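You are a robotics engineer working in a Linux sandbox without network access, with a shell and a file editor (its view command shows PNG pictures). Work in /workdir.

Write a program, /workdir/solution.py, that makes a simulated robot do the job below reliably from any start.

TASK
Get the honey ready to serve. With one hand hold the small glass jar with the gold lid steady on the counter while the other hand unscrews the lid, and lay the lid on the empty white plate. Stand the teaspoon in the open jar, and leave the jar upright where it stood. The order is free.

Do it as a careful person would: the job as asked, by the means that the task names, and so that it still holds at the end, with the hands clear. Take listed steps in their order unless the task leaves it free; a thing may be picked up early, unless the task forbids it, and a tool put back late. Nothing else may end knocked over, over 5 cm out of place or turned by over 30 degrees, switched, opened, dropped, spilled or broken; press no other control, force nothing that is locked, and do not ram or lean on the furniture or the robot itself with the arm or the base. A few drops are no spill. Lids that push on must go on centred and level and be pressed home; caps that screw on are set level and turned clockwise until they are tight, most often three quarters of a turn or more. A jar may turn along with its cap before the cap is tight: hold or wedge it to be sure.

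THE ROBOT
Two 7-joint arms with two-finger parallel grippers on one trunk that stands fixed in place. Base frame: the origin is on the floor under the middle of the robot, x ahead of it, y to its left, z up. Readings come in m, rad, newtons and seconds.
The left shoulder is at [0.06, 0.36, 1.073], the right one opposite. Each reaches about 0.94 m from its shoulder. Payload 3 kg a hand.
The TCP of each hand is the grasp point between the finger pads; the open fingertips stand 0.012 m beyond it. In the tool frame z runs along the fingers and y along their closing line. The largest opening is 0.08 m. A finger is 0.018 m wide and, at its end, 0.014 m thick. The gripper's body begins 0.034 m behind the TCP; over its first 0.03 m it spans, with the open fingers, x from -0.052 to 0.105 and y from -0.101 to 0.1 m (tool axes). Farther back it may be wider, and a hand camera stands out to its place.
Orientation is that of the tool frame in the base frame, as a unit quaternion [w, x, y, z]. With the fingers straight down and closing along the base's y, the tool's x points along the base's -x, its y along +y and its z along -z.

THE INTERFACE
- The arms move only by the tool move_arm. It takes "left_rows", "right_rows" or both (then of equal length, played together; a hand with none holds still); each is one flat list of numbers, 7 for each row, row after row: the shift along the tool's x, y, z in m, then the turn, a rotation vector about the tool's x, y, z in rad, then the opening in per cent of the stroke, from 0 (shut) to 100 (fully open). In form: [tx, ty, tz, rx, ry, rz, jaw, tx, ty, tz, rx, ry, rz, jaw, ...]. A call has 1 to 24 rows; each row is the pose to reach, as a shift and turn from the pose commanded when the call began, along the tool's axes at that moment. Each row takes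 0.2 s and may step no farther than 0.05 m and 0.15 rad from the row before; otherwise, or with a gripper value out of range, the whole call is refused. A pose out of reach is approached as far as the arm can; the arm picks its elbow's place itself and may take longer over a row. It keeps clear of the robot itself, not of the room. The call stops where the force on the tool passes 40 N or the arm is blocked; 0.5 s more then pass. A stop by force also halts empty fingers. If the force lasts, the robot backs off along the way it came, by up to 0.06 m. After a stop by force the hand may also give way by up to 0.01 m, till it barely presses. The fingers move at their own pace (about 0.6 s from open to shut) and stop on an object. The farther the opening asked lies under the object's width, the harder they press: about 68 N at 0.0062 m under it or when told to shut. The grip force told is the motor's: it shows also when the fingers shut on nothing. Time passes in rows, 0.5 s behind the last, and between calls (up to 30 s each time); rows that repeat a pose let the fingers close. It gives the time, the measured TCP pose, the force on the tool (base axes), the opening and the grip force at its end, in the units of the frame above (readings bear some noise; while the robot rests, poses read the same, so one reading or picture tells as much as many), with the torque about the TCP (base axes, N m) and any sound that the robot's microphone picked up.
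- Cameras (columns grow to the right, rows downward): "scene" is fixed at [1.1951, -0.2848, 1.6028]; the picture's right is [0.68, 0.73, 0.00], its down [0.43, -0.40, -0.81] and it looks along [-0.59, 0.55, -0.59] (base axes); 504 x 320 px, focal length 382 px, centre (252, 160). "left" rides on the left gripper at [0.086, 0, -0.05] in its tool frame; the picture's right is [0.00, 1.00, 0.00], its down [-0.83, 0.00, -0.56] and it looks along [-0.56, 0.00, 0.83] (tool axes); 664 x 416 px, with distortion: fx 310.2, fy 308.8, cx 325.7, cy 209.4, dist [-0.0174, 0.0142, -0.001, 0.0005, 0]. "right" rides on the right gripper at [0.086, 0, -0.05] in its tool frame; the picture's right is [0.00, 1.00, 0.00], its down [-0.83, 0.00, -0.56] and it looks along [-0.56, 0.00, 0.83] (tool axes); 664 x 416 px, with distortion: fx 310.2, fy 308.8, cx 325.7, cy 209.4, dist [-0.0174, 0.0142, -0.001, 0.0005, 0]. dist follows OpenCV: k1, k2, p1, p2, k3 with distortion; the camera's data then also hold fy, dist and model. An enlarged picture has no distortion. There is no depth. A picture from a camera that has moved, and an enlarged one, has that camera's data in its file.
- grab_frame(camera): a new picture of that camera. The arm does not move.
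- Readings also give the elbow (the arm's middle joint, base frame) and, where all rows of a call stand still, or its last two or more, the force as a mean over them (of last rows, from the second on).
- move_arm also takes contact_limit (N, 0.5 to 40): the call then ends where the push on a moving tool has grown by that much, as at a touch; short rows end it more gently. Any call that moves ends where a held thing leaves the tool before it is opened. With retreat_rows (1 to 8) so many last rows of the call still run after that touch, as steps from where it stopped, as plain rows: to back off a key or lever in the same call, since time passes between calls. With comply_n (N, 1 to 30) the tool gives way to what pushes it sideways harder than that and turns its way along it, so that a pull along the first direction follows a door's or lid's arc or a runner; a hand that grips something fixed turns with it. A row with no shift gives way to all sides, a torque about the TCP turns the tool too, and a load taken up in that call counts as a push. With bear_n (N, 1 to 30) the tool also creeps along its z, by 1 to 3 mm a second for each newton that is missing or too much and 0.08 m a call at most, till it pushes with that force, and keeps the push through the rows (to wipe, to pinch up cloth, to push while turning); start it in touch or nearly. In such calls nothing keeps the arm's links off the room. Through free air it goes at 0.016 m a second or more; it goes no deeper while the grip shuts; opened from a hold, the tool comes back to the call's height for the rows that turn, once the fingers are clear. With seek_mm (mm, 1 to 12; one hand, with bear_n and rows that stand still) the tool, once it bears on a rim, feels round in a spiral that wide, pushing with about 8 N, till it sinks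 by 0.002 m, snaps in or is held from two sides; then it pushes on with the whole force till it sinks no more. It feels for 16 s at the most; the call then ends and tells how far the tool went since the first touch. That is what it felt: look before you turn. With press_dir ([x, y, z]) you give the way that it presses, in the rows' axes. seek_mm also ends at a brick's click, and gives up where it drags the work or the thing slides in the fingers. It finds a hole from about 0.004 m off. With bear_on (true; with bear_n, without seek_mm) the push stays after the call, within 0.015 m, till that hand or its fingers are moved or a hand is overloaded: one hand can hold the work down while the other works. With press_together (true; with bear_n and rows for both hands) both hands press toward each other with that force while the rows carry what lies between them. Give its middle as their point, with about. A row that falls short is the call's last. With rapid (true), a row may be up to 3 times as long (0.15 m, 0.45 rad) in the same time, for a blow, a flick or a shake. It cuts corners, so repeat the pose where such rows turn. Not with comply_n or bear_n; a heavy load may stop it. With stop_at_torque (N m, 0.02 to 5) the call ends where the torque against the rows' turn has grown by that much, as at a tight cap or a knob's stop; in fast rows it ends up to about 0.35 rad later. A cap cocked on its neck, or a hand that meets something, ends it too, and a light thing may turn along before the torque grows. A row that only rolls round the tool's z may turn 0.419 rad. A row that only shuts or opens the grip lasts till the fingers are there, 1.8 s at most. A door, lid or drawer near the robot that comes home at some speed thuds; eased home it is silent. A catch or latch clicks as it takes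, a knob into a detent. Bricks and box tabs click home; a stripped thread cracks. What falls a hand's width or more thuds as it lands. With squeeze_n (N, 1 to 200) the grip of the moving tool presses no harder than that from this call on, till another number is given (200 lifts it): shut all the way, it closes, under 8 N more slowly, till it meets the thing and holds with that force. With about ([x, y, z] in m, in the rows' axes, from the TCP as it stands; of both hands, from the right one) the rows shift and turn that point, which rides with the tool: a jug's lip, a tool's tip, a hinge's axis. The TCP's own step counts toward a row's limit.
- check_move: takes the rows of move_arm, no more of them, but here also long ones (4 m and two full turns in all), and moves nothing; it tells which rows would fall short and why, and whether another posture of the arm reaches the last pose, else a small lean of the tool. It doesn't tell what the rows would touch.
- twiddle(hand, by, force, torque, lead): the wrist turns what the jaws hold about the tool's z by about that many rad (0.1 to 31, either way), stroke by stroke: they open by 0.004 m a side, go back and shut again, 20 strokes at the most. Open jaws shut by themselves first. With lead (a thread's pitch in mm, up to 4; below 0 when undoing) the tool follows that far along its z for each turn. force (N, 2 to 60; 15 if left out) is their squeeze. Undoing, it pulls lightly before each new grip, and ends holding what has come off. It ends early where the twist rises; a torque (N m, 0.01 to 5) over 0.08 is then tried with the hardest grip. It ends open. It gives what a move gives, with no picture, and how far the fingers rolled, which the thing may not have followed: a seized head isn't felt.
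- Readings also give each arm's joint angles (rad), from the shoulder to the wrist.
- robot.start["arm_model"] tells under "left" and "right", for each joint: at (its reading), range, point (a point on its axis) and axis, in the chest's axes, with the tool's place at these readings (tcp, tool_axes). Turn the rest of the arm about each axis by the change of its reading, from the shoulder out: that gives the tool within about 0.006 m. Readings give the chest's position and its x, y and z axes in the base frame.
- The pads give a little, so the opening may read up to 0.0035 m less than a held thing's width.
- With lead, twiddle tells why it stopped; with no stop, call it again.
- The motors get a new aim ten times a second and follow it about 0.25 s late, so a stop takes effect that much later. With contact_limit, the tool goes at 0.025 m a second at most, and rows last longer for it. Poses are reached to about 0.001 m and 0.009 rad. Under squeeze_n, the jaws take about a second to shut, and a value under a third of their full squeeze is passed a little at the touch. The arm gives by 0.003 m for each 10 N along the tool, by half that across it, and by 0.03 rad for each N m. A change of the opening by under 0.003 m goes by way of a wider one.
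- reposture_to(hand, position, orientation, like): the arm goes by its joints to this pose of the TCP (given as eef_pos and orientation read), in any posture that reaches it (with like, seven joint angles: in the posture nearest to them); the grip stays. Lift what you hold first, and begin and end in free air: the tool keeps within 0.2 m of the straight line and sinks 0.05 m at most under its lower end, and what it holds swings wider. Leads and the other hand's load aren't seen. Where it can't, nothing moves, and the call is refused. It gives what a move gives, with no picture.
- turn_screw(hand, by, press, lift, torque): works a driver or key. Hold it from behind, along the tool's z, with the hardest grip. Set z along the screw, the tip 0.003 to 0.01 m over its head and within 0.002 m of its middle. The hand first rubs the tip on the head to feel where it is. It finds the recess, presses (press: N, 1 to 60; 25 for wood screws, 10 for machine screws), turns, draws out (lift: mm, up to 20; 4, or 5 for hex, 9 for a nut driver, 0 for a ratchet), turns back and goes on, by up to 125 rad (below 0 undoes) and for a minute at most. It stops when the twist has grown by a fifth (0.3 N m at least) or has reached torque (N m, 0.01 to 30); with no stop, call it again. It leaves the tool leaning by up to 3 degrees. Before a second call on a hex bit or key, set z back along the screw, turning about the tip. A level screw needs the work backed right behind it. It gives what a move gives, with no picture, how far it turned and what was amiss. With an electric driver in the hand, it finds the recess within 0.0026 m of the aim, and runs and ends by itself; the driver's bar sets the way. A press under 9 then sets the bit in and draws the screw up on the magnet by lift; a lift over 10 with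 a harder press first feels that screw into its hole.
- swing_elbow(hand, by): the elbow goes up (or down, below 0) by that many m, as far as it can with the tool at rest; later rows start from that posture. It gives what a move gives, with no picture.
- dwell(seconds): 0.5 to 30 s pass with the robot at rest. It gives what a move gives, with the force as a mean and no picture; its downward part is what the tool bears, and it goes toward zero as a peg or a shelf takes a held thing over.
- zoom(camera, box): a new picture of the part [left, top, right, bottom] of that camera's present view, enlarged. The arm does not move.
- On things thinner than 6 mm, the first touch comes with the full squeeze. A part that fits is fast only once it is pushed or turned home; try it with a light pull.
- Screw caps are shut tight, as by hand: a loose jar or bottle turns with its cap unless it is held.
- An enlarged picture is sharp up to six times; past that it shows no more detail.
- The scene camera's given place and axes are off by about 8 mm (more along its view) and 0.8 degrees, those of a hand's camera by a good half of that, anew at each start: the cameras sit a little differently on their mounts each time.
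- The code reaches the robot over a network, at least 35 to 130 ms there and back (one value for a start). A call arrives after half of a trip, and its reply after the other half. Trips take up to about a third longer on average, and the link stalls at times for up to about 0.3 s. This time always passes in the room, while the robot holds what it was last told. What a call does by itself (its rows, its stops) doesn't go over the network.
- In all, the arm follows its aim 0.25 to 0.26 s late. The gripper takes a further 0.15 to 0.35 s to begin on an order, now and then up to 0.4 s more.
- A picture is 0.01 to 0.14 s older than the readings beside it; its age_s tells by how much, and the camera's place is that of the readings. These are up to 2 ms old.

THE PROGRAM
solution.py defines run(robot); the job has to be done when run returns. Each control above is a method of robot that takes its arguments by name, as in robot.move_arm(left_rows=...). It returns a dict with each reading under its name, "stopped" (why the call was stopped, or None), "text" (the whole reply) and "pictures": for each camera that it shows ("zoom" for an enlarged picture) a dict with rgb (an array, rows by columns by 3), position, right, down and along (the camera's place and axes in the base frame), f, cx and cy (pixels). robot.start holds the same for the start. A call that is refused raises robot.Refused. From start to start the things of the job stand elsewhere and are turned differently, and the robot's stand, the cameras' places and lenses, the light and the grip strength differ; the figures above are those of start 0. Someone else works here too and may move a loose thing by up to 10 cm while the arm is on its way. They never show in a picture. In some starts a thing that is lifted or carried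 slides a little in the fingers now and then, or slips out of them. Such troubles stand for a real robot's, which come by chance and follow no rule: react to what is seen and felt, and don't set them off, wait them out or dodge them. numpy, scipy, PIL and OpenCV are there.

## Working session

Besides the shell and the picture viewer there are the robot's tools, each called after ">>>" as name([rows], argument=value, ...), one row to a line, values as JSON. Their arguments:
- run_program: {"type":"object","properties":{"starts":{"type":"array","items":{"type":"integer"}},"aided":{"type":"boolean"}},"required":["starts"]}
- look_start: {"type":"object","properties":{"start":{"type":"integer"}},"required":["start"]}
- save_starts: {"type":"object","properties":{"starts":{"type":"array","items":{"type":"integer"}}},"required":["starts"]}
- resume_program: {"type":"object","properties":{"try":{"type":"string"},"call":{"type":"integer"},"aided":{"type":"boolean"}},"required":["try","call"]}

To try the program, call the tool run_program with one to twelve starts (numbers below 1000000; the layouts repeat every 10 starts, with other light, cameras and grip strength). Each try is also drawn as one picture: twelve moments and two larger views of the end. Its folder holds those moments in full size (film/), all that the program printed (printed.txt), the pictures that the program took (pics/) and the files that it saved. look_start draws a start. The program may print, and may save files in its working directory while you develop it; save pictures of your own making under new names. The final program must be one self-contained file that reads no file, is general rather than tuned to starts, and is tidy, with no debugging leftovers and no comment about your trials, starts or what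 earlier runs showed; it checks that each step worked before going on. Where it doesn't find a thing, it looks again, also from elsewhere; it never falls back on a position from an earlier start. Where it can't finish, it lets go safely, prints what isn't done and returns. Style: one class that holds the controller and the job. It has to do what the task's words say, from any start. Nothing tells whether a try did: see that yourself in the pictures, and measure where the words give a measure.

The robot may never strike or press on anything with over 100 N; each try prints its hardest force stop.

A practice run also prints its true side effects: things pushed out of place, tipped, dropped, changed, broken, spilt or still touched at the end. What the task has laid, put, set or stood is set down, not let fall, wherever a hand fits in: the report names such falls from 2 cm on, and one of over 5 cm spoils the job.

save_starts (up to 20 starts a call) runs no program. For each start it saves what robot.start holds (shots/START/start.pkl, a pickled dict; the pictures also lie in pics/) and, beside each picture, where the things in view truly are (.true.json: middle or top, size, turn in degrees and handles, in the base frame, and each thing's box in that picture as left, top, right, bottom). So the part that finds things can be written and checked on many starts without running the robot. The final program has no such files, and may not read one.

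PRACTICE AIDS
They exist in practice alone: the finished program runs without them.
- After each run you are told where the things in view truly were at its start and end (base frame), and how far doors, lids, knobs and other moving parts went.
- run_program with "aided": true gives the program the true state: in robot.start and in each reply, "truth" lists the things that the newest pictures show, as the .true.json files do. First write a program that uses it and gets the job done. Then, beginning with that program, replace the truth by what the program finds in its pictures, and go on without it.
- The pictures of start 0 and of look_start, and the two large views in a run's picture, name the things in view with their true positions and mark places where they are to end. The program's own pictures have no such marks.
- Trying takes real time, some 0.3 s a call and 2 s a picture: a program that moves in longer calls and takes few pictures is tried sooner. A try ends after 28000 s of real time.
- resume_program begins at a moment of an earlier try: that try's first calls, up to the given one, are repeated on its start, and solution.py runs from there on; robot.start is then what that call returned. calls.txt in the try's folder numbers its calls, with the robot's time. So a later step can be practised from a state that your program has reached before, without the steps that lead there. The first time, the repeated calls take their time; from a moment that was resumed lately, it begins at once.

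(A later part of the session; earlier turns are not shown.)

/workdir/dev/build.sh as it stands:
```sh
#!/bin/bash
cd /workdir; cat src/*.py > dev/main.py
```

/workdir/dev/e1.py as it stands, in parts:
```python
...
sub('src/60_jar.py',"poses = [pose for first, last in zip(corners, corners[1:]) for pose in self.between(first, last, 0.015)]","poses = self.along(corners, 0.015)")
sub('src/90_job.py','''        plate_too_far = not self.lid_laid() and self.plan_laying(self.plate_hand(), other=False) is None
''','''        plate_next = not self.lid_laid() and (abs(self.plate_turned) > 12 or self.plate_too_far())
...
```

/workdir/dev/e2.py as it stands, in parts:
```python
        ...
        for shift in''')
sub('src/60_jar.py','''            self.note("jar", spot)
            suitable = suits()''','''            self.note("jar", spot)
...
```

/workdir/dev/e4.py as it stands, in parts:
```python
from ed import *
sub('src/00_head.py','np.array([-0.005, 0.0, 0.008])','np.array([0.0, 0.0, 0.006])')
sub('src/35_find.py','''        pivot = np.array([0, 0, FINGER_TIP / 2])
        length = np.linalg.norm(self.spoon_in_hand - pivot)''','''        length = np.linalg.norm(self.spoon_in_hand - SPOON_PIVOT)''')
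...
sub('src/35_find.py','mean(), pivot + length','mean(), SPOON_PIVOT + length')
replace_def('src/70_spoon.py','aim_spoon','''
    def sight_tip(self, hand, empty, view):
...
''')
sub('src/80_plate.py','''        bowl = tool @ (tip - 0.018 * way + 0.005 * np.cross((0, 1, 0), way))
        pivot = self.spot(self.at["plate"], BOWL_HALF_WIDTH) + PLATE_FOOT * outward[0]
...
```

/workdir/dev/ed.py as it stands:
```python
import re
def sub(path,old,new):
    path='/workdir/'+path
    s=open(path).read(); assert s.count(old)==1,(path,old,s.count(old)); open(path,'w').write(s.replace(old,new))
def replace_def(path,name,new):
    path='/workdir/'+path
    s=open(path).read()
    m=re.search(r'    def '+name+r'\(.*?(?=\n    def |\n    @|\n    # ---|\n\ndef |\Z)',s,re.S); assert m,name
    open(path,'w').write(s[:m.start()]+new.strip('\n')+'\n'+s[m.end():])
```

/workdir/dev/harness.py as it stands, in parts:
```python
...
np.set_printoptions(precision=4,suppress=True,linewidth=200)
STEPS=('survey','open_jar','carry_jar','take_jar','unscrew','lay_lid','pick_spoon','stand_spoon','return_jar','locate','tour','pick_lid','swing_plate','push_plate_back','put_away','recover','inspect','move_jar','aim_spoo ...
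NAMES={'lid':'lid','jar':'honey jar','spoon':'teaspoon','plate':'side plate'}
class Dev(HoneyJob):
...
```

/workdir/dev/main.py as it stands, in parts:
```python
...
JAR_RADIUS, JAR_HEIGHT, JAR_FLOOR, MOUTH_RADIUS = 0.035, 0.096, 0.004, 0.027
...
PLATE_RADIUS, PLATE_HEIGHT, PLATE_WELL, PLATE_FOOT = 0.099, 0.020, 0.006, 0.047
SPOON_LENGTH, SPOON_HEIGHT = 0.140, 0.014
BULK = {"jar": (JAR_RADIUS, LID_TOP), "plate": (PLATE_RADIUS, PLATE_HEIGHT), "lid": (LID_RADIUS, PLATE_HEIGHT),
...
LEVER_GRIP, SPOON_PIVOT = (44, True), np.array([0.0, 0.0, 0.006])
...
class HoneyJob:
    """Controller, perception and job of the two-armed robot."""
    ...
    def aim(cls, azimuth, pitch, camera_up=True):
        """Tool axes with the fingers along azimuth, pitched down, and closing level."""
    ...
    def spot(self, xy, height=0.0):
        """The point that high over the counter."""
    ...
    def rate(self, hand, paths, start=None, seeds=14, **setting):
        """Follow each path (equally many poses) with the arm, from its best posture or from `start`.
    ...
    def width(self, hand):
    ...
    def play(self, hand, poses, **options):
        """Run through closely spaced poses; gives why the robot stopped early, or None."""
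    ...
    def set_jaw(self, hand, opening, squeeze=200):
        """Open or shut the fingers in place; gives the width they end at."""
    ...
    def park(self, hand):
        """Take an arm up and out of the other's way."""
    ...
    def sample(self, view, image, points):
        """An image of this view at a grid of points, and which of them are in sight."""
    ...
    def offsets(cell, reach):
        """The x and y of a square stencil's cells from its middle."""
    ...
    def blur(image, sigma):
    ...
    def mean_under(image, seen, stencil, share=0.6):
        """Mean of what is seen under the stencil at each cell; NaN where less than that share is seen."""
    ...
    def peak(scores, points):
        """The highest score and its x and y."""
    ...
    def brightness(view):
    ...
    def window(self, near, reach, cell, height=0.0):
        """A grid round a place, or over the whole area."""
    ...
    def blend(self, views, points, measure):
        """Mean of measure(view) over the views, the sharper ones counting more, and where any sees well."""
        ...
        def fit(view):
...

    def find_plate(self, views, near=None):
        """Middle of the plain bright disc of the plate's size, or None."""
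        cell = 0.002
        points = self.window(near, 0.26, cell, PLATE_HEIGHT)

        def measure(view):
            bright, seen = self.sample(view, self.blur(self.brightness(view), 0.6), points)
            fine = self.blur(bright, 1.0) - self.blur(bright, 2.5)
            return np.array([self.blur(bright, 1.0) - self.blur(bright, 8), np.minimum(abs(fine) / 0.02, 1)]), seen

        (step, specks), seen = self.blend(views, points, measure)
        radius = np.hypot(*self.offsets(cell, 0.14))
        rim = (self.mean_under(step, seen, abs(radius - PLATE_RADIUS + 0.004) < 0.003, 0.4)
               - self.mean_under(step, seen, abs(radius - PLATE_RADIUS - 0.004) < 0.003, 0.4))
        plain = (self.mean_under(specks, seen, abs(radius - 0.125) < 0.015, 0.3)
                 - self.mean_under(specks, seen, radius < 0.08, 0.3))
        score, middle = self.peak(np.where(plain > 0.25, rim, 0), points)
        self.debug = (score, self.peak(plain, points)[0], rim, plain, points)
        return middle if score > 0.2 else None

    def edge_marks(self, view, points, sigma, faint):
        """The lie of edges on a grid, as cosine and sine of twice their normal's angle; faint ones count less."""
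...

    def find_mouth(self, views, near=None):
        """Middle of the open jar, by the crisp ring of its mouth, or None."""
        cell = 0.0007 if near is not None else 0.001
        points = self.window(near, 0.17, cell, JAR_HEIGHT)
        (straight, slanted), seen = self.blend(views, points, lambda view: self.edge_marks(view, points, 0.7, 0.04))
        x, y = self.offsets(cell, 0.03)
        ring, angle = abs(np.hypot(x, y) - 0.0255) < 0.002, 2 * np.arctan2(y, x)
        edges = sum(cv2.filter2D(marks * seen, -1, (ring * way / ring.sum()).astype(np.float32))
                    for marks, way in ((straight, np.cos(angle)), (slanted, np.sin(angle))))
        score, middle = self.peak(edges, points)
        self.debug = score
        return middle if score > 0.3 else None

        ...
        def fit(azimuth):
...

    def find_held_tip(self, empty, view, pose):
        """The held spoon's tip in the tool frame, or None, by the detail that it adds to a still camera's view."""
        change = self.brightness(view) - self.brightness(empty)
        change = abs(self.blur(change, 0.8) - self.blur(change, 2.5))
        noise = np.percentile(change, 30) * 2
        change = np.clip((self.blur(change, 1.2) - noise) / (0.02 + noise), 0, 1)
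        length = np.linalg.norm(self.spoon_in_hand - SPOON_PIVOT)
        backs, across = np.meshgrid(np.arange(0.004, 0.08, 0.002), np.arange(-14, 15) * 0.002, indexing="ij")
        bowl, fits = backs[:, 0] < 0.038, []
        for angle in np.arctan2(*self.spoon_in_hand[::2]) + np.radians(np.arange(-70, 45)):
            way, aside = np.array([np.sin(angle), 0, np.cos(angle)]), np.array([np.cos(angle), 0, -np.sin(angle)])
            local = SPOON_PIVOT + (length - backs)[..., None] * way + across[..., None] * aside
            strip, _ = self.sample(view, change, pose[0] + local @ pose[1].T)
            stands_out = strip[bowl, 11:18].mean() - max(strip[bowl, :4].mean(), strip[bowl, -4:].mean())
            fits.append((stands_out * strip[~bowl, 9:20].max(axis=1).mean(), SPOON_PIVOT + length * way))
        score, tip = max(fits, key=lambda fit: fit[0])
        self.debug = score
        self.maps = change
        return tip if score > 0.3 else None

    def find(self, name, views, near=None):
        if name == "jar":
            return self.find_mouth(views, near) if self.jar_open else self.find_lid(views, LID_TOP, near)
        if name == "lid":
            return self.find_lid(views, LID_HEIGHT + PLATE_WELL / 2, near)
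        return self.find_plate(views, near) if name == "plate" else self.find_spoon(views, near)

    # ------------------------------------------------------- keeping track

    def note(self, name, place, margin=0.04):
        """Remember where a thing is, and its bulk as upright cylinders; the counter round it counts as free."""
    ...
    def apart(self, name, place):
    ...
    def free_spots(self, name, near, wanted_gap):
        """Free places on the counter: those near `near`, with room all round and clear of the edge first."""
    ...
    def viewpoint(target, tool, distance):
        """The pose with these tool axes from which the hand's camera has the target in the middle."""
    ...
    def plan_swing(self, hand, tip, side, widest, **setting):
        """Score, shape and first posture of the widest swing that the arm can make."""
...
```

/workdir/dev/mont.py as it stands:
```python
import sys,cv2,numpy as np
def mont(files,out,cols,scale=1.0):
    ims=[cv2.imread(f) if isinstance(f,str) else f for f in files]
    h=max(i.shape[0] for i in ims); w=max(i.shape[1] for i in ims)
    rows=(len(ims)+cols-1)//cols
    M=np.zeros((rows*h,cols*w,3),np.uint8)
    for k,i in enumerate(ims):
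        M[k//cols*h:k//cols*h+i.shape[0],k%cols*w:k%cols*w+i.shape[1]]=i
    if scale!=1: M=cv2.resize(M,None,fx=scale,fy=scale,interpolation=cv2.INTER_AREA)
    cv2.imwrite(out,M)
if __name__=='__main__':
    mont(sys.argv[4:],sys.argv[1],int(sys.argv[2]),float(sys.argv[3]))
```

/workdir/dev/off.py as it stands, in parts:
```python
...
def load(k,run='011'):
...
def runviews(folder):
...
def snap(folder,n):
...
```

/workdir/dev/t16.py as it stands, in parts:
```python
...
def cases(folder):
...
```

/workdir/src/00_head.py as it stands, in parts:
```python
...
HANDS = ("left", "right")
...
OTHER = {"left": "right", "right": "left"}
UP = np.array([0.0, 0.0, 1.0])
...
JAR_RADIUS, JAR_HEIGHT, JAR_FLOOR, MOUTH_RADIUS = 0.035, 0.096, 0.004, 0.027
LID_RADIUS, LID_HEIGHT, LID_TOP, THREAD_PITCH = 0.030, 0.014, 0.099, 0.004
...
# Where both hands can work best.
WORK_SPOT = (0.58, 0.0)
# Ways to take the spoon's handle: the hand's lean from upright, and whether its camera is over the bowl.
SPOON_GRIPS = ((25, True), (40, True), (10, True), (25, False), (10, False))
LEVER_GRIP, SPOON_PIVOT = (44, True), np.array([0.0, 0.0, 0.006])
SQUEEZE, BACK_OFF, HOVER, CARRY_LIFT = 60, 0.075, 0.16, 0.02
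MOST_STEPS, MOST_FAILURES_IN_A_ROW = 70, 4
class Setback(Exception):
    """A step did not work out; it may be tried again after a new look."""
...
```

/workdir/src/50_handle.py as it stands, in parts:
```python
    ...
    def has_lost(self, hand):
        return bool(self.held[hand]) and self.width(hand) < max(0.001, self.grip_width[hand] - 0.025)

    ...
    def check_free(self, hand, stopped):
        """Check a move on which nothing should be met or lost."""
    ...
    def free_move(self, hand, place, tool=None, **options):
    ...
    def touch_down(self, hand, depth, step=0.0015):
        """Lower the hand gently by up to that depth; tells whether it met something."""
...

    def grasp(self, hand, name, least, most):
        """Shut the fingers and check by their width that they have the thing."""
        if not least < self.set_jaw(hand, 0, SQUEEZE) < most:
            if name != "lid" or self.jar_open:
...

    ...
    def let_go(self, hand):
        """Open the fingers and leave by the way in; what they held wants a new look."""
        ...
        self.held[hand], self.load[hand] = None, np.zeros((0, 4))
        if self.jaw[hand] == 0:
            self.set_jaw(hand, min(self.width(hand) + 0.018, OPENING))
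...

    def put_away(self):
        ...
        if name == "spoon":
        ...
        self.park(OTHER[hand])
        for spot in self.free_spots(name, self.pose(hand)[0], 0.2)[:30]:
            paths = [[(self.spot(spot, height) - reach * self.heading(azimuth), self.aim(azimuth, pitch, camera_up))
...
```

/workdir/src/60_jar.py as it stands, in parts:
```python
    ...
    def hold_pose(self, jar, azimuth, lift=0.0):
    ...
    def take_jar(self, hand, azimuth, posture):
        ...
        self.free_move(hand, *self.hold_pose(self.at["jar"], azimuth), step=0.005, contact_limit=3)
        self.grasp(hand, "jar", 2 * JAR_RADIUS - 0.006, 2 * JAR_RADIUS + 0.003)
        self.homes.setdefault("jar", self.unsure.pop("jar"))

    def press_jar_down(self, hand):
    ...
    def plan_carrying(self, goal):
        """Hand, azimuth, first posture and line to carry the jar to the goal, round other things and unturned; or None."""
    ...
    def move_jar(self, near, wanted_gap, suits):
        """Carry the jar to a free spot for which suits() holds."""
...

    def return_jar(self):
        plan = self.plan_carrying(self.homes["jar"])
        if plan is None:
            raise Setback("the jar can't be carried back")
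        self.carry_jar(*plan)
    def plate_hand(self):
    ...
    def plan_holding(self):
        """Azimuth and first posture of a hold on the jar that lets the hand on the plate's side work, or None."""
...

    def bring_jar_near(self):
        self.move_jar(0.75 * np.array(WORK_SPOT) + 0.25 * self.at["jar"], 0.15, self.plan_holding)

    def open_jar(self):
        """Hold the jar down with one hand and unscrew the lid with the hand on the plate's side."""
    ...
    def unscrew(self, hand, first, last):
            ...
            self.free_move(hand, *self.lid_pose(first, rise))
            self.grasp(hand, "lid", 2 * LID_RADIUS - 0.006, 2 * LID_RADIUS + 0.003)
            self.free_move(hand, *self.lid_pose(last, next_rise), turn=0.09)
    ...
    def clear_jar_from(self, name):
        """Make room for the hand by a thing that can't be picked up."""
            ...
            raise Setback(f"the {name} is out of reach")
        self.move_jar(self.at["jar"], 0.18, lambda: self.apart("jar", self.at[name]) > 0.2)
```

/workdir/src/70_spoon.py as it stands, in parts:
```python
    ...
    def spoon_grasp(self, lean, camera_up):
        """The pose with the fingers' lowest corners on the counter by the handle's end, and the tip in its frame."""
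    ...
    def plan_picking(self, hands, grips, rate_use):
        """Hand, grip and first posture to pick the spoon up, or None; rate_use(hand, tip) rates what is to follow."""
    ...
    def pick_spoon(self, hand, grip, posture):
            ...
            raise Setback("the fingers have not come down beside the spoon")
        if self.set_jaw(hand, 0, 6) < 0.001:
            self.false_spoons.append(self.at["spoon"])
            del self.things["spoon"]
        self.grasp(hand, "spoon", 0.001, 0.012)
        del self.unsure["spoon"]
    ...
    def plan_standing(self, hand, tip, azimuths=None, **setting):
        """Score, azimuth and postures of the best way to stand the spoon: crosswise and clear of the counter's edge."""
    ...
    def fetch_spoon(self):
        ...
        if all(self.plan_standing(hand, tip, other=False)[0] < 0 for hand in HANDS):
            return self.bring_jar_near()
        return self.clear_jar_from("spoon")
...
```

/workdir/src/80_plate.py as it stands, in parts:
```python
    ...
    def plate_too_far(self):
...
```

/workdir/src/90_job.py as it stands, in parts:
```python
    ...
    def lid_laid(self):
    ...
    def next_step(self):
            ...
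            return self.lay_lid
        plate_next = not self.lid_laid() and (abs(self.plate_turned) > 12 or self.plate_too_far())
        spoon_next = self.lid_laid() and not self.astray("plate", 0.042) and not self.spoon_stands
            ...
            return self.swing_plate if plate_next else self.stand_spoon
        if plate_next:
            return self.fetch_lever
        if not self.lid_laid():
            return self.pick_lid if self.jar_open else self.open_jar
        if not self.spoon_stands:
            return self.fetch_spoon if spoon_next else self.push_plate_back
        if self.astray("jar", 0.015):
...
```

```bash
cd /workdir/dev; cat > t30.py <<'E'
from off import *
import glob,os
def fp(self,views,near=None):
    cell = 0.002
    points = self.window(near, 0.26, cell, PLATE_HEIGHT)
    def measure(view):
        bright, seen = self.sample(view, self.blur(self.brightness(view), 0.6), points)
        fine = self.blur(bright, 1.0) - self.blur(bright, 2.5)
        marks,_=self.edge_marks(view,points,0.7,0.03)
        return np.array([self.blur(bright, 1.0) - self.blur(bright, 8), np.minimum(abs(fine) / 0.02, 1),*marks]), seen
    (step, specks,st,sl), seen = self.blend(views, points, measure)
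    x,y=self.offsets(cell, 0.14); radius=np.hypot(x,y); angle=2*np.arctan2(y,x)
    rim = (self.mean_under(step, seen, abs(radius - PLATE_RADIUS + 0.004) < 0.003, 0.4)
           - self.mean_under(step, seen, abs(radius - PLATE_RADIUS - 0.004) < 0.003, 0.4))
    plain = (self.mean_under(specks, seen, abs(radius - 0.125) < 0.015, 0.3)
             - self.mean_under(specks, seen, radius < 0.08, 0.3))
    ring=(abs(radius-PLATE_RADIUS)<0.0025).astype(np.float32); ring/=ring.sum()
    f=lambda im,k: cv2.filter2D((im*seen).astype(np.float32),-1,k.astype(np.float32),borderType=cv2.BORDER_CONSTANT)
    cover=f(1,ring)
    edge=(f(st,ring*np.cos(angle))+f(sl,ring*np.sin(angle)))/np.maximum(cover,0.5)
    return points,plain,rim,edge,cover
def rep(j,views,near,true,label):
    points,plain,rim,edge,cover=fp(j,views,near)
    d=np.linalg.norm(points[...,:2]-true,axis=2); i=np.unravel_index(d.argmin(),d.shape)
    o=[]
    for sc in (rim,edge):
        s=np.where(plain>0.25,sc,0); a,p=j.peak(np.where(d<0.02,s,0),points); b,_=j.peak(np.where(d>0.03,s,0),points)
        o.append('%.2f e%2.0f riv %.2f'%(a,np.linalg.norm(p-true)*1000 if a>0 else 0,b))
    print(label,'cov %.2f plain %.2f |'%(cover[i],plain[i]),' | '.join(o))
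for f in sys.argv[1:]:
    j,vs=runviews(f); 
    S=[v[2] for v in vs if v[1] in('survey','tour') and v[0]<60]
    T=[v[3] for v in vs if 'side plate' in v[3]][0]; true=T['side plate'][0][:2]
    if S: rep(j,S,None,true,f+' survey')
    for n,tag,v,T,*_ in vs:
        true=T['side plate'][0][:2] if 'side plate' in T else true
        if tag in('lay_lid',) or (v.camera=='scene' and tag=='locate' and v.focal[0]>600): rep(j,[v],true,true,f'{f} {tag} {v.camera}')
E
sh build.sh; python3 t30.py $(ls ../runs | grep "^044\|^016") 2>&1 | cut -c1-130
```

```text
016_start10 survey cov 1.00 plain 0.70 | 0.38 e 1 riv 0.02 | 0.88 e 1 riv 0.15
016_start10 lay_lid left cov 0.64 plain 0.70 | 0.34 e 2 riv 0.03 | 0.82 e 0 riv 0.18
016_start11 survey cov 1.00 plain 0.57 | 0.44 e 0 riv 0.04 | 0.93 e 0 riv 0.17
016_start11 lay_lid left cov 0.55 plain 0.68 | 0.30 e 0 riv 0.06 | 0.86 e 0 riv 0.17
016_start13 survey cov 1.00 plain 0.67 | 0.41 e 0 riv 0.05 | 0.92 e 0 riv 0.16
016_start13 lay_lid left cov 0.57 plain 0.70 | 0.30 e 0 riv 0.05 | 0.84 e 0 riv 0.18
016_start14 survey cov 1.00 plain 0.70 | 0.40 e 2 riv 0.02 | 0.90 e 2 riv 0.16
016_start14 lay_lid left cov 0.62 plain 0.68 | 0.27 e 2 riv 0.04 | 0.84 e 2 riv 0.18
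016_start15 survey cov 1.00 plain 0.69 | 0.33 e 0 riv 0.02 | 0.86 e 0 riv 0.16
016_start15 lay_lid left cov 0.57 plain 0.68 | 0.34 e 2 riv 0.06 | 0.87 e 2 riv 0.20
016_start16 survey cov 1.00 plain 0.71 | 0.42 e 1 riv 0.02 | 0.90 e 1 riv 0.16
016_start16 lay_lid left cov 0.57 plain 0.65 | 0.30 e 0 riv 0.10 | 0.83 e 0 riv 0.20
016_start17 survey cov 1.00 plain 0.66 | 0.39 e 0 riv 0.02 | 0.91 e 0 riv 0.16
016_start17 lay_lid left cov 0.56 plain 0.59 | 0.35 e 0 riv 0.05 | 0.90 e 0 riv 0.15
016_start18 survey cov 1.00 plain 0.72 | 0.37 e 1 riv 0.15 | 0.87 e 2 riv 0.34
016_start18 lay_lid left cov 0.54 plain 0.64 | 0.28 e 0 riv 0.19 | 0.84 e 0 riv 0.29
016_start19 survey cov 1.00 plain 0.73 | 0.34 e 2 riv 0.03 | 0.83 e 2 riv 0.15
016_start19 lay_lid left cov 0.57 plain 0.69 | 0.31 e 0 riv 0.04 | 0.90 e 0 riv 0.18
016_start20 survey cov 1.00 plain 0.68 | 0.40 e 1 riv 0.03 | 0.88 e 1 riv 0.16
016_start20 lay_lid left cov 0.61 plain 0.72 | 0.31 e 0 riv 0.03 | 0.85 e 0 riv 0.17
016_start23 survey cov 1.00 plain 0.70 | 0.40 e 2 riv 0.01 | 0.91 e 2 riv 0.17
016_start23 lay_lid left cov 0.57 plain 0.57 | 0.32 e 0 riv 0.04 | 0.89 e 0 riv 0.22
016_start24 survey cov 1.00 plain 0.72 | 0.42 e 2 riv 0.05 | 0.91 e 2 riv 0.17
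016_start24 lay_lid left cov 0.57 plain 0.65 | 0.33 e 0 riv 0.06 | 0.86 e 0 riv 0.17
044_start31 survey cov 1.00 plain 0.62 | 0.43 e 2 riv 0.07 | 0.90 e 2 riv 0.22
044_start31 lay_lid left cov 0.57 plain 0.47 | 0.26 e 0 riv 0.06 | 0.80 e 0 riv 0.15
044_start31 locate scene cov 1.00 plain 0.32 | 0.40 e 2 riv 0.02 | 0.84 e 2 riv 0.07
044_start33 survey cov 1.00 plain 0.70 | 0.39 e 0 riv 0.02 | 0.91 e 0 riv 0.15
044_start33 lay_lid left cov 0.57 plain 0.66 | 0.29 e 0 riv 0.04 | 0.84 e 0 riv 0.14
044_start34 survey cov 1.00 plain 0.73 | 0.43 e 2 riv 0.04 | 0.91 e 2 riv 0.24
044_start34 lay_lid left cov 0.56 plain 0.50 | 0.29 e 2 riv 0.05 | 0.84 e 2 riv 0.13
044_start34 locate scene cov 1.00 plain 0.43 | 0.47 e 2 riv 0.02 | 0.91 e 2 riv 0.18
044_start35 survey cov 1.00 plain 0.72 | 0.33 e 2 riv 0.04 | 0.84 e 2 riv 0.14
044_start35 lay_lid left cov 0.57 plain 0.54 | 0.28 e 2 riv 0.05 | 0.81 e 2 riv 0.18
044_start35 locate scene cov 1.00 plain 0.42 | 0.44 e 2 riv 0.03 | 0.87 e 2 riv 0.20
044_start36 survey cov 1.00 plain 0.71 | 0.42 e 1 riv 0.02 | 0.89 e 1 riv 0.16
044_start36 lay_lid left cov 0.56 plain 0.69 | 0.37 e 2 riv 0.17 | 0.85 e 2 riv 0.21
044_start36 locate scene cov 1.00 plain 0.41 | 0.37 e 0 riv 0.04 | 0.85 e 0 riv 0.21
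044_start37 survey cov 1.00 plain 0.68 | 0.40 e 2 riv 0.08 | 0.90 e 2 riv 0.20
044_start37 lay_lid left cov 0.56 plain 0.62 | 0.32 e 2 riv 0.05 | 0.82 e 0 riv 0.17
044_start37 locate scene cov 0.79 plain 0.42 | 0.42 e 2 riv 0.03 | 0.87 e 2 riv 0.23
044_start38 survey cov 1.00 plain 0.71 | 0.39 e 2 riv 0.15 | 0.88 e 2 riv 0.33
044_start38 lay_lid left cov 0.57 plain 0.67 | 0.28 e 0 riv 0.20 | 0.83 e 0 riv 0.30
044_start38 locate scene cov 1.00 plain 0.39 | 0.40 e 3 riv 0.04 | 0.85 e 2 riv 0.25
044_start39 survey cov 1.00 plain 0.70 | 0.35 e 2 riv 0.02 | 0.86 e 2 riv 0.15
044_start39 lay_lid left cov 0.56 plain 0.62 | 0.34 e 2 riv 0.04 | 0.90 e 0 riv 0.15
044_start39 locate scene cov 0.78 plain 0.35 | 0.46 e 2 riv 0.02 | 0.87 e 2 riv 0.15
044_start40 survey cov 1.00 plain 0.71 | 0.42 e 1 riv 0.03 | 0.89 e 3 riv 0.14
044_start40 lay_lid left cov 0.56 plain 0.70 | 0.34 e 2 riv 0.04 | 0.82 e 3 riv 0.16
044_start40 locate scene cov 1.00 plain 0.43 | 0.48 e 2 riv 0.05 | 0.93 e 2 riv 0.22
```

View /workdir/dev/m.png

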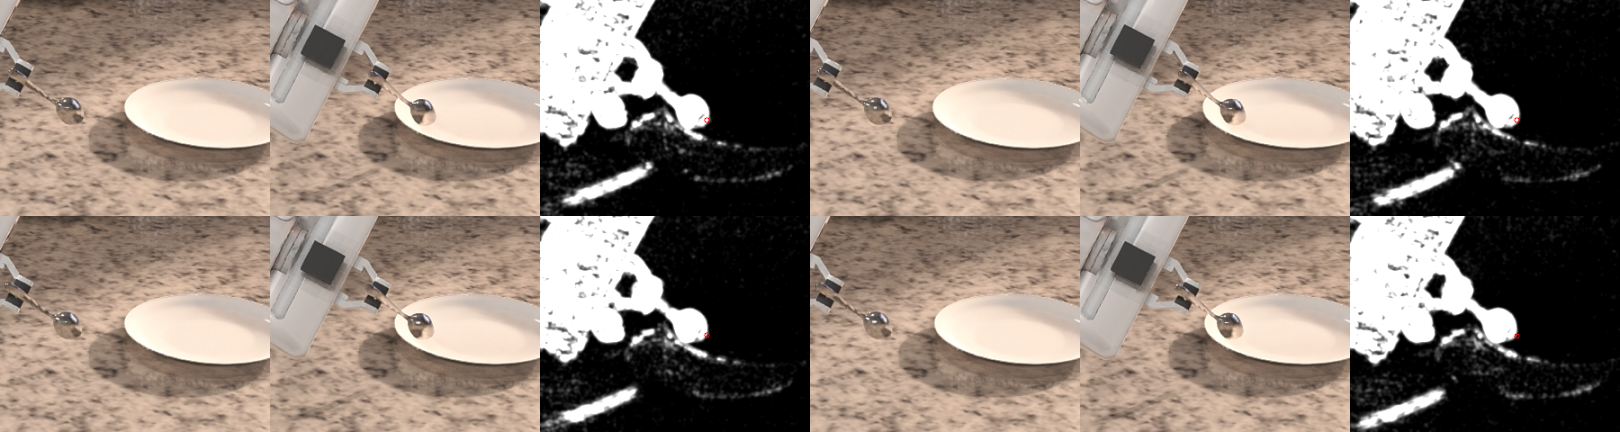

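```bash
cd /workdir/dev; cat > e5.py <<'E'
from ed import *
replace_def('src/35_find.py','find_plate','''
    def find_plate(self, views, near=None):
        """Middle of the plain disc with a crisp rim of the plate's size, or None."""
        cell = 0.002
        points = self.window(near, 0.26, cell, PLATE_HEIGHT)

        def speckle(view):
            bright, seen = self.sample(view, self.blur(self.brightness(view), 0.6), points)
            return np.minimum(abs(self.blur(bright, 1.0) - self.blur(bright, 2.5)) / 0.02, 1), seen

        specks, seen = self.blend(views, points, speckle)
        radius = np.hypot(*self.offsets(cell, 0.14))
        plain = (self.mean_under(specks, seen, abs(radius - 0.125) < 0.015, 0.3)
                 - self.mean_under(specks, seen, radius < 0.08, 0.3))
        score, middle = self.peak(np.where(plain > 0.2, self.rings(views, points, cell, PLATE_RADIUS), 0), points)
        self.debug = score
        return middle if score > 0.55 else None
''')
replace_def('src/35_find.py','find_mouth','''
    def rings(self, views, points, cell, radius):
        """For each point of a grid, how much the edges at that distance run round it; half a ring in sight will do."""
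        (straight, slanted), seen = self.blend(views, points, lambda view: self.edge_marks(view, points, 0.7, 0.04))
        x, y = self.offsets(cell, radius + 0.005)
        ring, angle = abs(np.hypot(x, y) - radius) < 0.0022, 2 * np.arctan2(y, x)
        cover, *edges = (cv2.filter2D(np.float32(marks * seen), -1, np.float32(ring * way / ring.sum()),
                                      borderType=cv2.BORDER_CONSTANT)
                         for marks, way in ((1, 1), (straight, np.cos(angle)), (slanted, np.sin(angle))))
        return sum(edges) / np.maximum(cover, 0.5)

    def find_mouth(self, views, near=None):
        """Middle of the open jar, by the crisp ring of its mouth, or None."""
        cell = 0.0007 if near is not None else 0.001
        points = self.window(near, 0.17, cell, JAR_HEIGHT)
        score, middle = self.peak(self.rings(views, points, cell, MOUTH_RADIUS - 0.0015), points)
        self.debug = score
        return middle if score > 0.3 else None
''')
replace_def('src/35_find.py','find_held_tip','''
    def find_held_tip(self, empty, view, pose):
        """The held spoon's tip in the tool frame, or None, by the detail that it adds to a still camera's view."""
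        change = self.brightness(view) - self.brightness(empty)
        change = abs(self.blur(change, 0.8) - self.blur(change, 2.5))
        noise = np.percentile(change, 30) * 2
        change = np.clip((self.blur(change, 1.2) - noise) / (0.02 + noise), 0, 1)
        eye = pose[1].T @ (self.eye(view)[0] - pose[0])
        usual = np.linalg.norm(self.spoon_in_hand - SPOON_PIVOT)
        along, across = np.meshgrid(usual + np.arange(-45, 18) * 0.002, np.arange(-17, 18) * 0.002, indexing="ij")
        fits = []
        for angle in np.arctan2(*self.spoon_in_hand[::2]) + np.radians(np.arange(-70, 45)):
            way = np.array([np.sin(angle), 0, np.cos(angle)])
            aside = np.cross(way, eye - usual * way)
            aside /= np.linalg.norm(aside)
            local = SPOON_PIVOT + along[..., None] * way + across[..., None] * aside
            strip, _ = self.sample(view, change, pose[0] + local @ pose[1].T)
            for length in usual + np.arange(-4, 5) * 0.003:
                bowl, halo, beside = (np.hypot((length - along - BOWL_LENGTH / 2) / (BOWL_LENGTH / 2 + out),
                                               across / (np.hypot(BOWL_WIDTH / 2 * aside[1], 0.005) + out)) < 1
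                                      for out in (0.002, 0.007, 0.015))
                handle = (abs(length - along - 0.058) < 0.018) & (abs(across) < 0.011)
                stands_out = strip[bowl].mean() - strip[beside & ~halo & ~handle].mean()
                fits.append((stands_out * (strip * handle).max(axis=1)[handle.any(axis=1)].mean(),
                             SPOON_PIVOT + length * way))
        score, tip = max(fits, key=lambda fit: fit[0])
        self.debug = score
        self.maps = change
        return tip if score > 0.3 else None
''')
sub('src/00_head.py','SPOON_LENGTH, SPOON_HEIGHT = 0.140, 0.014','SPOON_LENGTH, SPOON_HEIGHT, BOWL_LENGTH, BOWL_WIDTH = 0.140, 0.014, 0.043, 0.029')
E
cp main.py main_old.py; python3 e5.py; sh build.sh; cat > t31.py <<'E'
from t16 import *
import main_old
ang=lambda v: 'None' if v is None else '%6.1f %.3f'%(np.degrees(np.arctan2(v[0],v[2])),np.linalg.norm(v))
for f in sys.argv[1:]:
  try: j,E=cases(f)
  except FileNotFoundError: continue
  for e in E:
    if e[0]!='tip' or len(e)!=7: continue
    _,n,empty,view,pose,exp,true=e; j.spoon_in_hand=exp
    r0=main_old.HoneyJob.find_held_tip(j,empty,view,pose); s0=j.debug
    t=time.time(); r=j.find_held_tip(empty,view,pose); t=time.time()-t
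    print(f,n,view.camera,'exp',ang(exp),'| old',ang(r0),'%.2f'%s0,'| new',ang(r),'%.2f'%j.debug,'| true centre',ang(true),'%.1fs'%t)
E
python3 t31.py $(ls ../runs | grep "^04[124]\|^02[67]")
```

```text
026_start16 111 left exp   77.3 0.115 | old   71.5 0.116 0.96 | new   71.2 0.107 0.76 | true centre   64.7 0.043 0.6s
026_start16 124 left exp   77.3 0.115 | old   70.5 0.116 0.85 | new   72.2 0.107 0.72 | true centre   64.8 0.043 0.5s
027_start16 130 left exp   75.3 0.116 | old   76.4 0.115 0.97 | new   78.5 0.118 0.89 | true centre   71.7 0.047 0.4s
042_start22 81 scene exp   40.5 0.114 | old None 0.12 | new   39.4 0.108 0.79 | true centre   36.2 0.046 0.6s
042_start22 90 scene exp   40.5 0.114 | old None 0.12 | new   39.4 0.108 0.79 | true centre   36.3 0.047 0.6s
042_start22 123 scene exp   40.5 0.114 | old None 0.21 | new   38.3 0.102 0.79 | true centre   33.6 0.041 0.6s
042_start22 134 scene exp   40.5 0.114 | old None 0.21 | new   39.3 0.102 0.82 | true centre   32.2 0.038 0.6s
044_start31 190 left exp   75.3 0.116 | old   80.4 0.115 0.49 | new   77.1 0.103 0.71 | true centre   71.4 0.048 0.6s
044_start34 135 left exp   75.3 0.116 | old   69.5 0.116 0.89 | new   67.8 0.128 0.71 | true centre   62.0 0.055 0.7s
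044_start35 118 right exp   59.7 0.115 | old   62.0 0.115 0.97 | new   62.2 0.124 0.93 | true centre   56.1 0.050 0.6s
044_start36 127 left exp   75.3 0.116 | old   81.4 0.115 0.96 | new   78.5 0.118 0.88 | true centre   72.1 0.048 0.6s
044_start37 116 right exp   75.3 0.116 | old   76.4 0.115 0.89 | new   79.5 0.118 0.83 | true centre   71.9 0.048 0.6s
044_start38 117 left exp   59.7 0.115 | old   65.9 0.114 0.63 | new   61.9 0.112 0.77 | true centre   55.1 0.046 0.6s
044_start39 159 right exp   59.7 0.115 | old   64.9 0.114 0.78 | new   62.0 0.118 0.84 | true centre   55.3 0.045 0.6s
044_start40 120 right exp   59.7 0.115 | old   63.9 0.115 0.96 | new   62.1 0.121 0.85 | true centre   55.9 0.047 0.4s
```

```bash
cd /workdir/dev; cat > e6.py <<'E'
from ed import *
sub('src/35_find.py','''                fits.append((stands_out * (strip * handle).max(axis=1)[handle.any(axis=1)].mean(),
                             SPOON_PIVOT + length * way))''','''                goes_on = (strip * handle).max(axis=1)[handle.any(axis=1)].mean()
                fits.append((stands_out * goes_on - 4 * abs(length - usual), SPOON_PIVOT + length * way))''')
# position-limited grip on the handle
sub('src/50_handle.py','''        return bool(self.held[hand]) and self.width(hand) < max(0.001, self.grip_width[hand] - 0.025)''',
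'''        return bool(self.held[hand]) and self.width(hand) < max(self.jaw[hand] + 0.001, self.grip_width[hand] - 0.025)''')
sub('src/50_handle.py','''    def grasp(self, hand, name, least, most):
        """Shut the fingers and check by their width that they have the thing."""
        if not least < self.set_jaw(hand, 0, SQUEEZE) < most:''','''    def grasp(self, hand, name):
        """Shut the fingers and check by their width that they have the thing."""
        shut, least, most = GRIPS[name]
        if not least < self.set_jaw(hand, shut, SQUEEZE) < most:''')
sub('src/50_handle.py','if self.jaw[hand] == 0:','if self.jaw[hand] < 0.01:')
sub('src/60_jar.py','self.grasp(hand, "jar", 2 * JAR_RADIUS - 0.006, 2 * JAR_RADIUS + 0.003)','self.grasp(hand, "jar")')
s=open('../src/60_jar.py').read().replace('self.grasp(hand, "lid", 2 * LID_RADIUS - 0.006, 2 * LID_RADIUS + 0.003)','self.grasp(hand, "lid")'); open('../src/60_jar.py','w').write(s)
sub('src/70_spoon.py','''        if self.set_jaw(hand, 0, 6) < 0.001:
            self.false_spoons.append(self.at["spoon"])
            del self.things["spoon"]
        self.grasp(hand, "spoon", 0.001, 0.012)''','''        if self.set_jaw(hand, GRIPS["spoon"][0], 6) < GRIPS["spoon"][1]:
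            self.false_spoons.append(self.at["spoon"])
            del self.things["spoon"]
        self.grasp(hand, "spoon")''')
sub('src/00_head.py','''SQUEEZE, BACK_OFF''','''# The opening asked for, and the least and most width of a good hold. A handle that rolls over must not be crushed.
GRIPS = {"jar": (0.0, 0.064, 0.073), "lid": (0.0, 0.054, 0.063), "spoon": (0.003, 0.0045, 0.012)}
SQUEEZE, BACK_OFF''')
E
python3 e6.py; sh build.sh; cat > t32.py <<'E'
from off import *
S=pickle.load(open('/workdir/runs/042_start22/snaps.pkl','rb')); print(list(S))
j,vs=snap('042_start22',189); print(j.at,j.front)
hand='left'
for lean in (44,40,36):
    place,tool,tip=j.spoon_grasp(lean,True)
    for path in ([(place,tool)],[(place+0.06*UP,tool),(place,tool)],[j.viewpoint(j.spot(j.at['spoon']),j.aim(j.at['spoon'][2],58),0.24)],[j.viewpoint(j.spot(j.at['spoon']),j.aim(j.at['spoon'][2],75),0.24)]):
        print(lean,j.rate(hand,[path],touching=('spoon','counter'),jaw=0.03,other=False)[0],end=' ')
    print([j.plan_swing(hand,tip,s,60,other=False)[:2] for s in (-1,1)])
cv2.imwrite('m.png',cv2.resize(np.uint8(np.clip(j.room*1000,0,255)),None,fx=4,fy=4,interpolation=0)[::-1])
E
python3 t32.py
```

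```text
[71, 81, 82, 90, 91, 101, 104, 113, 123, 124, 134, 135, 146, 149, 160, 164, 170, 182, 184, 186, 189, 192]
{'jar': array([0.6792, 0.1617]), 'plate': array([1.112, 0.196]), 'spoon': array([  0.7034,   0.4573, 321.    ])} 0.52
44 [-1.] 44 [-1.] 44 [2.9254] 44 [-1.] [(np.float64(2.069305084591558), (-1, np.float64(30.0), np.int64(15), 38)), (np.float64(2.6230234445951894), (1, np.float64(30.0), np.int64(25), 32))]
40 [-1.] 40 [-1.] 40 [2.9253] 40 [-1.] [(np.float64(2.3086624384841556), (-1, np.float64(30.0), np.int64(15), 38)), (np.float64(2.322621176365346), (1, np.float64(30.0), np.int64(35), 35))]
36 [-1.] 36 [-1.] 36 [2.9254] 36 [-1.] [(np.float64(2.353094405640788), (-1, np.float64(30.0), np.int64(15), 38)), (np.float64(2.4376401361532034), (1, np.float64(30.0), np.int64(35), 32))]
```

```bash
cd /workdir/dev; cat > e7.py <<'E'
from ed import *
sub('src/60_jar.py','''        self.homes.setdefault("jar", self.unsure.pop("jar"))
''','''        del self.unsure["jar"]
''')
replace_def('src/60_jar.py','carry_jar','''
    def carry_jar(self, plan):
        if plan is None:
            raise Setback("there is no way to carry the jar where it is wanted")
        hand, azimuth, posture, line = plan
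        self.park(OTHER[hand])
        self.take_jar(hand, azimuth, posture)
        self.homes.setdefault("jar", self.at["jar"])
        self.free_move(hand, self.pose(hand)[0] + CARRY_LIFT * UP, step=0.006)
        corners = [self.pose(hand)] + [self.hold_pose(place, azimuth, CARRY_LIFT) for place in line[1:]]
        poses = self.along(corners, 0.015)
        self.check_free(hand, self.play(hand, poses + poses[-1:], contact_limit=4))
        if not self.touch_down(hand, CARRY_LIFT + 0.008):
            raise Setback("the jar has found no footing")
        self.let_go(hand)
''')
replace_def('src/60_jar.py','move_jar','''
    def plan_making_room(self, suits):
        """A plan to carry the jar to a free spot near the work spot for which suits() holds, or None."""
        stood = self.at["jar"]
        for spot in self.free_spots("jar", 0.75 * WORK_SPOT + 0.25 * stood, 0.15)[:30]:
            self.note("jar", spot)
            self.things["jar"].append((*spot, JAR_RADIUS + 0.02, self.counter + JAR_HEIGHT))
            suitable = suits()
            self.note("jar", stood)
            plan = suitable and self.plan_carrying(spot)
            if plan:
                return plan
        return None
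''')
replace_def('src/60_jar.py','return_jar','''
    def return_jar(self):
        self.carry_jar(self.plan_carrying(self.homes["jar"]))
''')
sub('src/60_jar.py','''    def bring_jar_near(self):
        self.move_jar(0.75 * np.array(WORK_SPOT) + 0.25 * self.at["jar"], 0.15, self.plan_holding)

''','')
sub('src/60_jar.py','return self.bring_jar_near()','return self.carry_jar(self.plan_making_room(self.plan_holding))')
sub('src/60_jar.py','''        self.move_jar(self.at["jar"], 0.18, lambda: self.apart("jar", self.at[name]) > 0.2)''',
'''        self.carry_jar(self.plan_making_room(lambda: self.apart("jar", self.at[name]) > 0.2))''')
sub('src/00_head.py','WORK_SPOT = (0.58, 0.0)','WORK_SPOT = np.array([0.58, 0.0])')
replace_def('src/70_spoon.py','fetch_spoon','''
    def plan_fetching(self):
        """A plan to pick the spoon up in a way that suits what it is wanted for next, or None."""
        if self.plate_is_next():
            return self.plan_picking([self.plate_hand()], [LEVER_GRIP], lambda hand, tip: min(
                self.plan_swing(hand, tip, side, 60, other=False)[0] for side in (-1, 1)))
        return self.plan_picking(HANDS, SPOON_GRIPS, lambda hand, tip: self.plan_standing(hand, tip, other=False)[0])

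    def fetch_spoon(self):
        """Pick the spoon up. If no grip suits, the jar is moved first, or else the spoon is laid down anew."""
        plan = self.plan_fetching()
        if plan is None:
            carrying = self.plan_making_room(lambda: self.plan_fetching() and (self.jar_open or self.plan_holding()))
            if carrying:
                return self.carry_jar(carrying)
            plan = self.plan_picking(HANDS, SPOON_GRIPS, lambda hand, tip: 1)
        return self.pick_spoon(*plan) if plan else self.clear_jar_from("spoon")
''')
replace_def('src/80_plate.py','fetch_lever','''
    def plate_is_next(self):
        return not self.lid_laid() and (abs(self.plate_turned) > 12 or self.plate_too_far())
''')
sub('src/90_job.py','plate_next = not self.lid_laid() and (abs(self.plate_turned) > 12 or self.plate_too_far())','plate_next = self.plate_is_next()')
sub('src/90_job.py','''        if plate_next:
            return self.fetch_lever
''','''        if plate_next or spoon_next:
            return self.fetch_spoon
''')
sub('src/90_job.py','return self.fetch_spoon if spoon_next else self.push_plate_back','return self.push_plate_back')
sub('src/50_handle.py','self.free_spots(name, self.pose(hand)[0], 0.2)[:30]','self.free_spots(name, (self.pose(hand)[0][:2] + WORK_SPOT) / 2, 0.2)[:30]')
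E
python3 e7.py; sh build.sh; cd ..;  echo "import sys; sys.path.insert(0,'/workdir/dev')
from harness import run" > solution.py
```

```text
(no output)
```

>>> run_program(starts=[42,52], aided=true)

```text
start 42: the program ran to its end; ended at 364 s after 165 calls; force stops 0; side effects: none; picture: runs/045_start42/film.png
truly, at the start (base frame, m): honey jar middle [0.844, 0.137, 0.973], turned -74.0 degrees; side plate middle [1.112, 0.196, 0.935], turned 111.0 degrees; teaspoon middle [0.677, -0.071, 0.932], turned -54.0 degrees; honey jar top [0.844, 0.137, 0.929], turned -74.0 degrees; lid middle [0.844, 0.137, 1.017], turned -74.0 degrees
truly, at the end (base frame, m): honey jar middle [0.842, 0.135, 0.973], turned -74.0 degrees; side plate middle [1.112, 0.196, 0.935], turned 111.0 degrees; teaspoon middle [0.9, 0.063, 0.932], turned -127.0 degrees; honey jar top [0.842, 0.135, 0.929], turned -74.0 degrees
truly, parts that move: middle unit top drawer slides from 0 (shut) to 480 (open) mm: 0 at the start, 0 to 0 on the way, 0 at the end
Setback: the spoon has slipped out of the left hand
Setback: the left hand was stopped: stopped in row 3 (left hand): the force on the tool changed by as much as was asked; the commanded pose now lies on the row's line, as far along as the tool got
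Setback: the spoon has slipped out of the left hand
Setback: the spoon is out of reach
Setback: the spoon is out of reach
Setback: the spoon is out of reach
Setback: the spoon is out of reach
Not done: unscrewing the lid; laying the lid on the plate; standing the spoon in the jar; leaving the jar where it stood; a last look at it all.
calls 165 cpu 104 TRUE lid-plate 0.277 h 0.092 tilt 0 | spoon-jar 0.092 h 0.007 | jar tilt 0

start 52: the program ran to its end; ended at 803 s after 429 calls; force stops 0; side effects: none; picture: runs/045_start52/film.png
truly, at the start (base frame, m): honey jar middle [0.844, 0.137, 0.973], turned -74.0 degrees; side plate middle [1.112, 0.196, 0.935], turned 111.0 degrees; teaspoon middle [0.677, -0.071, 0.932], turned -54.0 degrees; honey jar top [0.844, 0.137, 0.929], turned -74.0 degrees; lid middle [0.844, 0.137, 1.017], turned -74.0 degrees
truly, at the end (base frame, m): honey jar middle [0.847, 0.137, 0.973], turned -74.0 degrees; side plate middle [1.103, 0.197, 0.935], turned 111.0 degrees; teaspoon middle [1.063, 0.102, 0.943], turned 50.0 degrees; honey jar top [0.847, 0.137, 0.929], turned -74.0 degrees
truly, parts that move: middle unit top drawer slides from 0 (shut) to 480 (open) mm: 0 at the start, 0 to 0 on the way, 0 at the end
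Setback: the spoon has slipped out of the left hand
Setback: the spoon is out of reach
Setback: the spoon is out of reach
Setback: the spoon is out of reach
Setback: the spoon is out of reach
Not done: unscrewing the lid; laying the lid on the plate; standing the spoon in the jar; leaving the jar where it stood; a last look at it all.
calls 429 cpu 185 TRUE lid-plate 0.263 h 0.092 tilt 0 | spoon-jar 0.219 h 0.018 | jar tilt 0
```

```bash
cd /workdir; f(){ grep -v "reposture_to\|move_arm.*{}\|squeeze_n\|TRUTH lid\|== take_jar\|find_lid" $1 | cut -c1-170; }; f runs/045_start42/log.txt | sed -n '8,80p'
```

```text
[38 43s] == fetch_spoon [] 
[38 43s] == carry_jar [('left', np.int64(-75), array([-0.0856,  0.67  ,  0.0668,  1.4108,  1.5218,  1.2834,  1.0804]), array([[0.8428, 0.1364],
       [0.8292, 0.1384],
       [0.8157, 0.1403],
       [0.8021, 0.1423],
       [0.7885, 0.1443],
       [0.775 , 0.1462],
       [0.7614, 0.1482],
       [0.7478, 0.1502],
       [0.7343, 0.1521],
       [0.7207, 0.1541],
       [0.7071, 0.1561],
       [0.6936, 0.158 ],
       [0.68  , 0.16  ]]))] 
[48 90s] move_arm left {'contact_limit': 3} p [0.8436 0.1387 0.9844] F [0.7, -0.4, 0.8] T [-0.02, 0.03, -0.01] w 0.0798 clr [0.034 0.   ] 
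[50 93s]    TRUTH honey jar [0.844 0.137 0.993] -74.0 0
[51 101s] move_arm left {'contact_limit': 4} p [0.6796 0.1655 1.0053] F [0.1, 0.2, -2.0] T [0.0, 0.01, 0.0] w 0.069 clr [0.055 0.035] 
[51 101s]    TRUTH honey jar [0.68  0.163 0.993] -72.0 2
[52 104s] move_arm left {'contact_limit': 2.5} p [0.6792 0.1641 0.9862] F [0.0, 0.7, 0.3] T [-0.05, -0.01, -0.02] w 0.069 clr [0.036 0.017] ['stopped in row 15 (left hand
[52 104s]    TRUTH honey jar [0.68  0.162 0.974] -72.0 2
[53 106s]    TRUTH honey jar [0.68  0.163 0.973] -72.0 0
[55 110s] == locate [] ['jar']
[58 113s] == fetch_spoon [] 
[58 113s] == pick_spoon ['left', (44, True)] 
[64 125s]     find_spoon 1 -> [  0.674  -0.07  307.   ] score 3.91 err mm [-3.  1.]
[67 135s] move_arm left {'contact_limit': 2.5} p [ 0.6494 -0.0356  0.9402] F [0.1, 0.7, 0.5] T [0.0, 0.01, -0.01] w 0.03 clr [ 0.051 -0.001] ['stopped in row 19 (left han
[70 142s]    TRUTH teaspoon [ 0.676 -0.071  0.992] -53.0 0
[70 142s] == swing_plate [] 
[70 142s]     plan_swing 1.84 [-1. 29. 15. 38.] turned 0
[71 145s]    TRUTH teaspoon [0.69  0.07  0.932] -56.0 18
[71 145s] SETBACK swing_plate the spoon has slipped out of the left hand
[71 145s] == recover [] 
[73 148s] == locate [] ['spoon']
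[76 151s]     find_spoon 1 -> [  0.6924   0.0718 300.    ] score 2.45 err mm [2.4 1.8]
[76 151s] == fetch_spoon [] 
[76 151s] == carry_jar [('left', np.int64(15), array([ 0.9423, -0.0403, -0.3774,  2.3891, -2.051 ,  0.9686, -0.6985]), array([[ 0.6792,  0.1625],
       [ 0.7051,  0.139 ],
       [ 0.7293,  0.1156],
       [ 0.7501,  0.0921],
       [ 0.7661,  0.0686],
       [ 0.7761,  0.0451],
       [ 0.7796,  0.0215],
       [ 0.7763, -0.002 ],
       [ 0.7663, -0.0256],
       [ 0.7505, -0.0492],
       [ 0.7299, -0.0728],
       [ 0.7058, -0.0964],
       [ 0.68  , -0.12  ]]))] 
[86 171s] move_arm left {'contact_limit': 3} p [0.6765 0.1598 0.9841] F [1.2, 0.0, 0.1] T [-0.03, -0.02, -0.02] w 0.08 clr [ 0.033 -0.001] 
[87 173s]    TRUTH honey jar [0.681 0.161 0.973] -72.0 0
[89 177s] move_arm left {'contact_limit': 4} p [0.6886 0.1485 1.006 ] F [1.3, -1.0, 3.4] T [0.04, 0.01, 0.0] w 0.0615 clr [ 0.056 -0.012] ['stopped in row 3 (left hand): 
[89 177s]    TRUTH honey jar [0.693 0.149 0.973] -72.0 0
[89 177s] SETBACK carry_jar the left hand was stopped: stopped in row 3 (left hand): the force on the tool changed by as much as was asked; the commanded pose now lies on
[89 177s] SETBACK fetch_spoon the left hand was stopped: stopped in row 3 (left hand): the force on the tool changed by as much as was asked; the commanded pose now lies 
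[89 177s] == recover [] 
[90 178s] move_arm left {'contact_limit': 2.5} p [0.6887 0.1485 1.006 ] F [0.9, 0.2, 0.1] T [0.01, 0.0, -0.05] w 0.0615 clr [ 0.056 -0.012] ['stopped in row 2 (left hand)
[94 184s] == locate [] ['jar']
[98 189s] == fetch_spoon [] 
[98 189s] == carry_jar [('left', np.int64(15), array([ 0.5447,  0.0108,  0.0265,  2.3308, -2.0321,  0.9587, -0.706 ]), array([[ 0.6919,  0.1493],
       [ 0.7168,  0.1257],
       [ 0.7399,  0.1022],
       [ 0.7596,  0.0789],
       [ 0.7745,  0.0557],
       [ 0.7834,  0.0328],
       [ 0.7859,  0.0102],
       [ 0.7815, -0.0121],
       [ 0.7705, -0.0341],
       [ 0.7536, -0.0558],
       [ 0.7319, -0.0773],
       [ 0.7068, -0.0987],
       [ 0.68  , -0.12  ]]))] 
[106 205s] move_arm left {'contact_limit': 3} p [0.6895 0.1473 0.9847] F [-0.6, 0.1, 0.3] T [0.04, 0.02, -0.02] w 0.0796 clr [0.035 0.001] 
[108 208s]    TRUTH honey jar [0.693 0.148 0.993] -72.0 0
```

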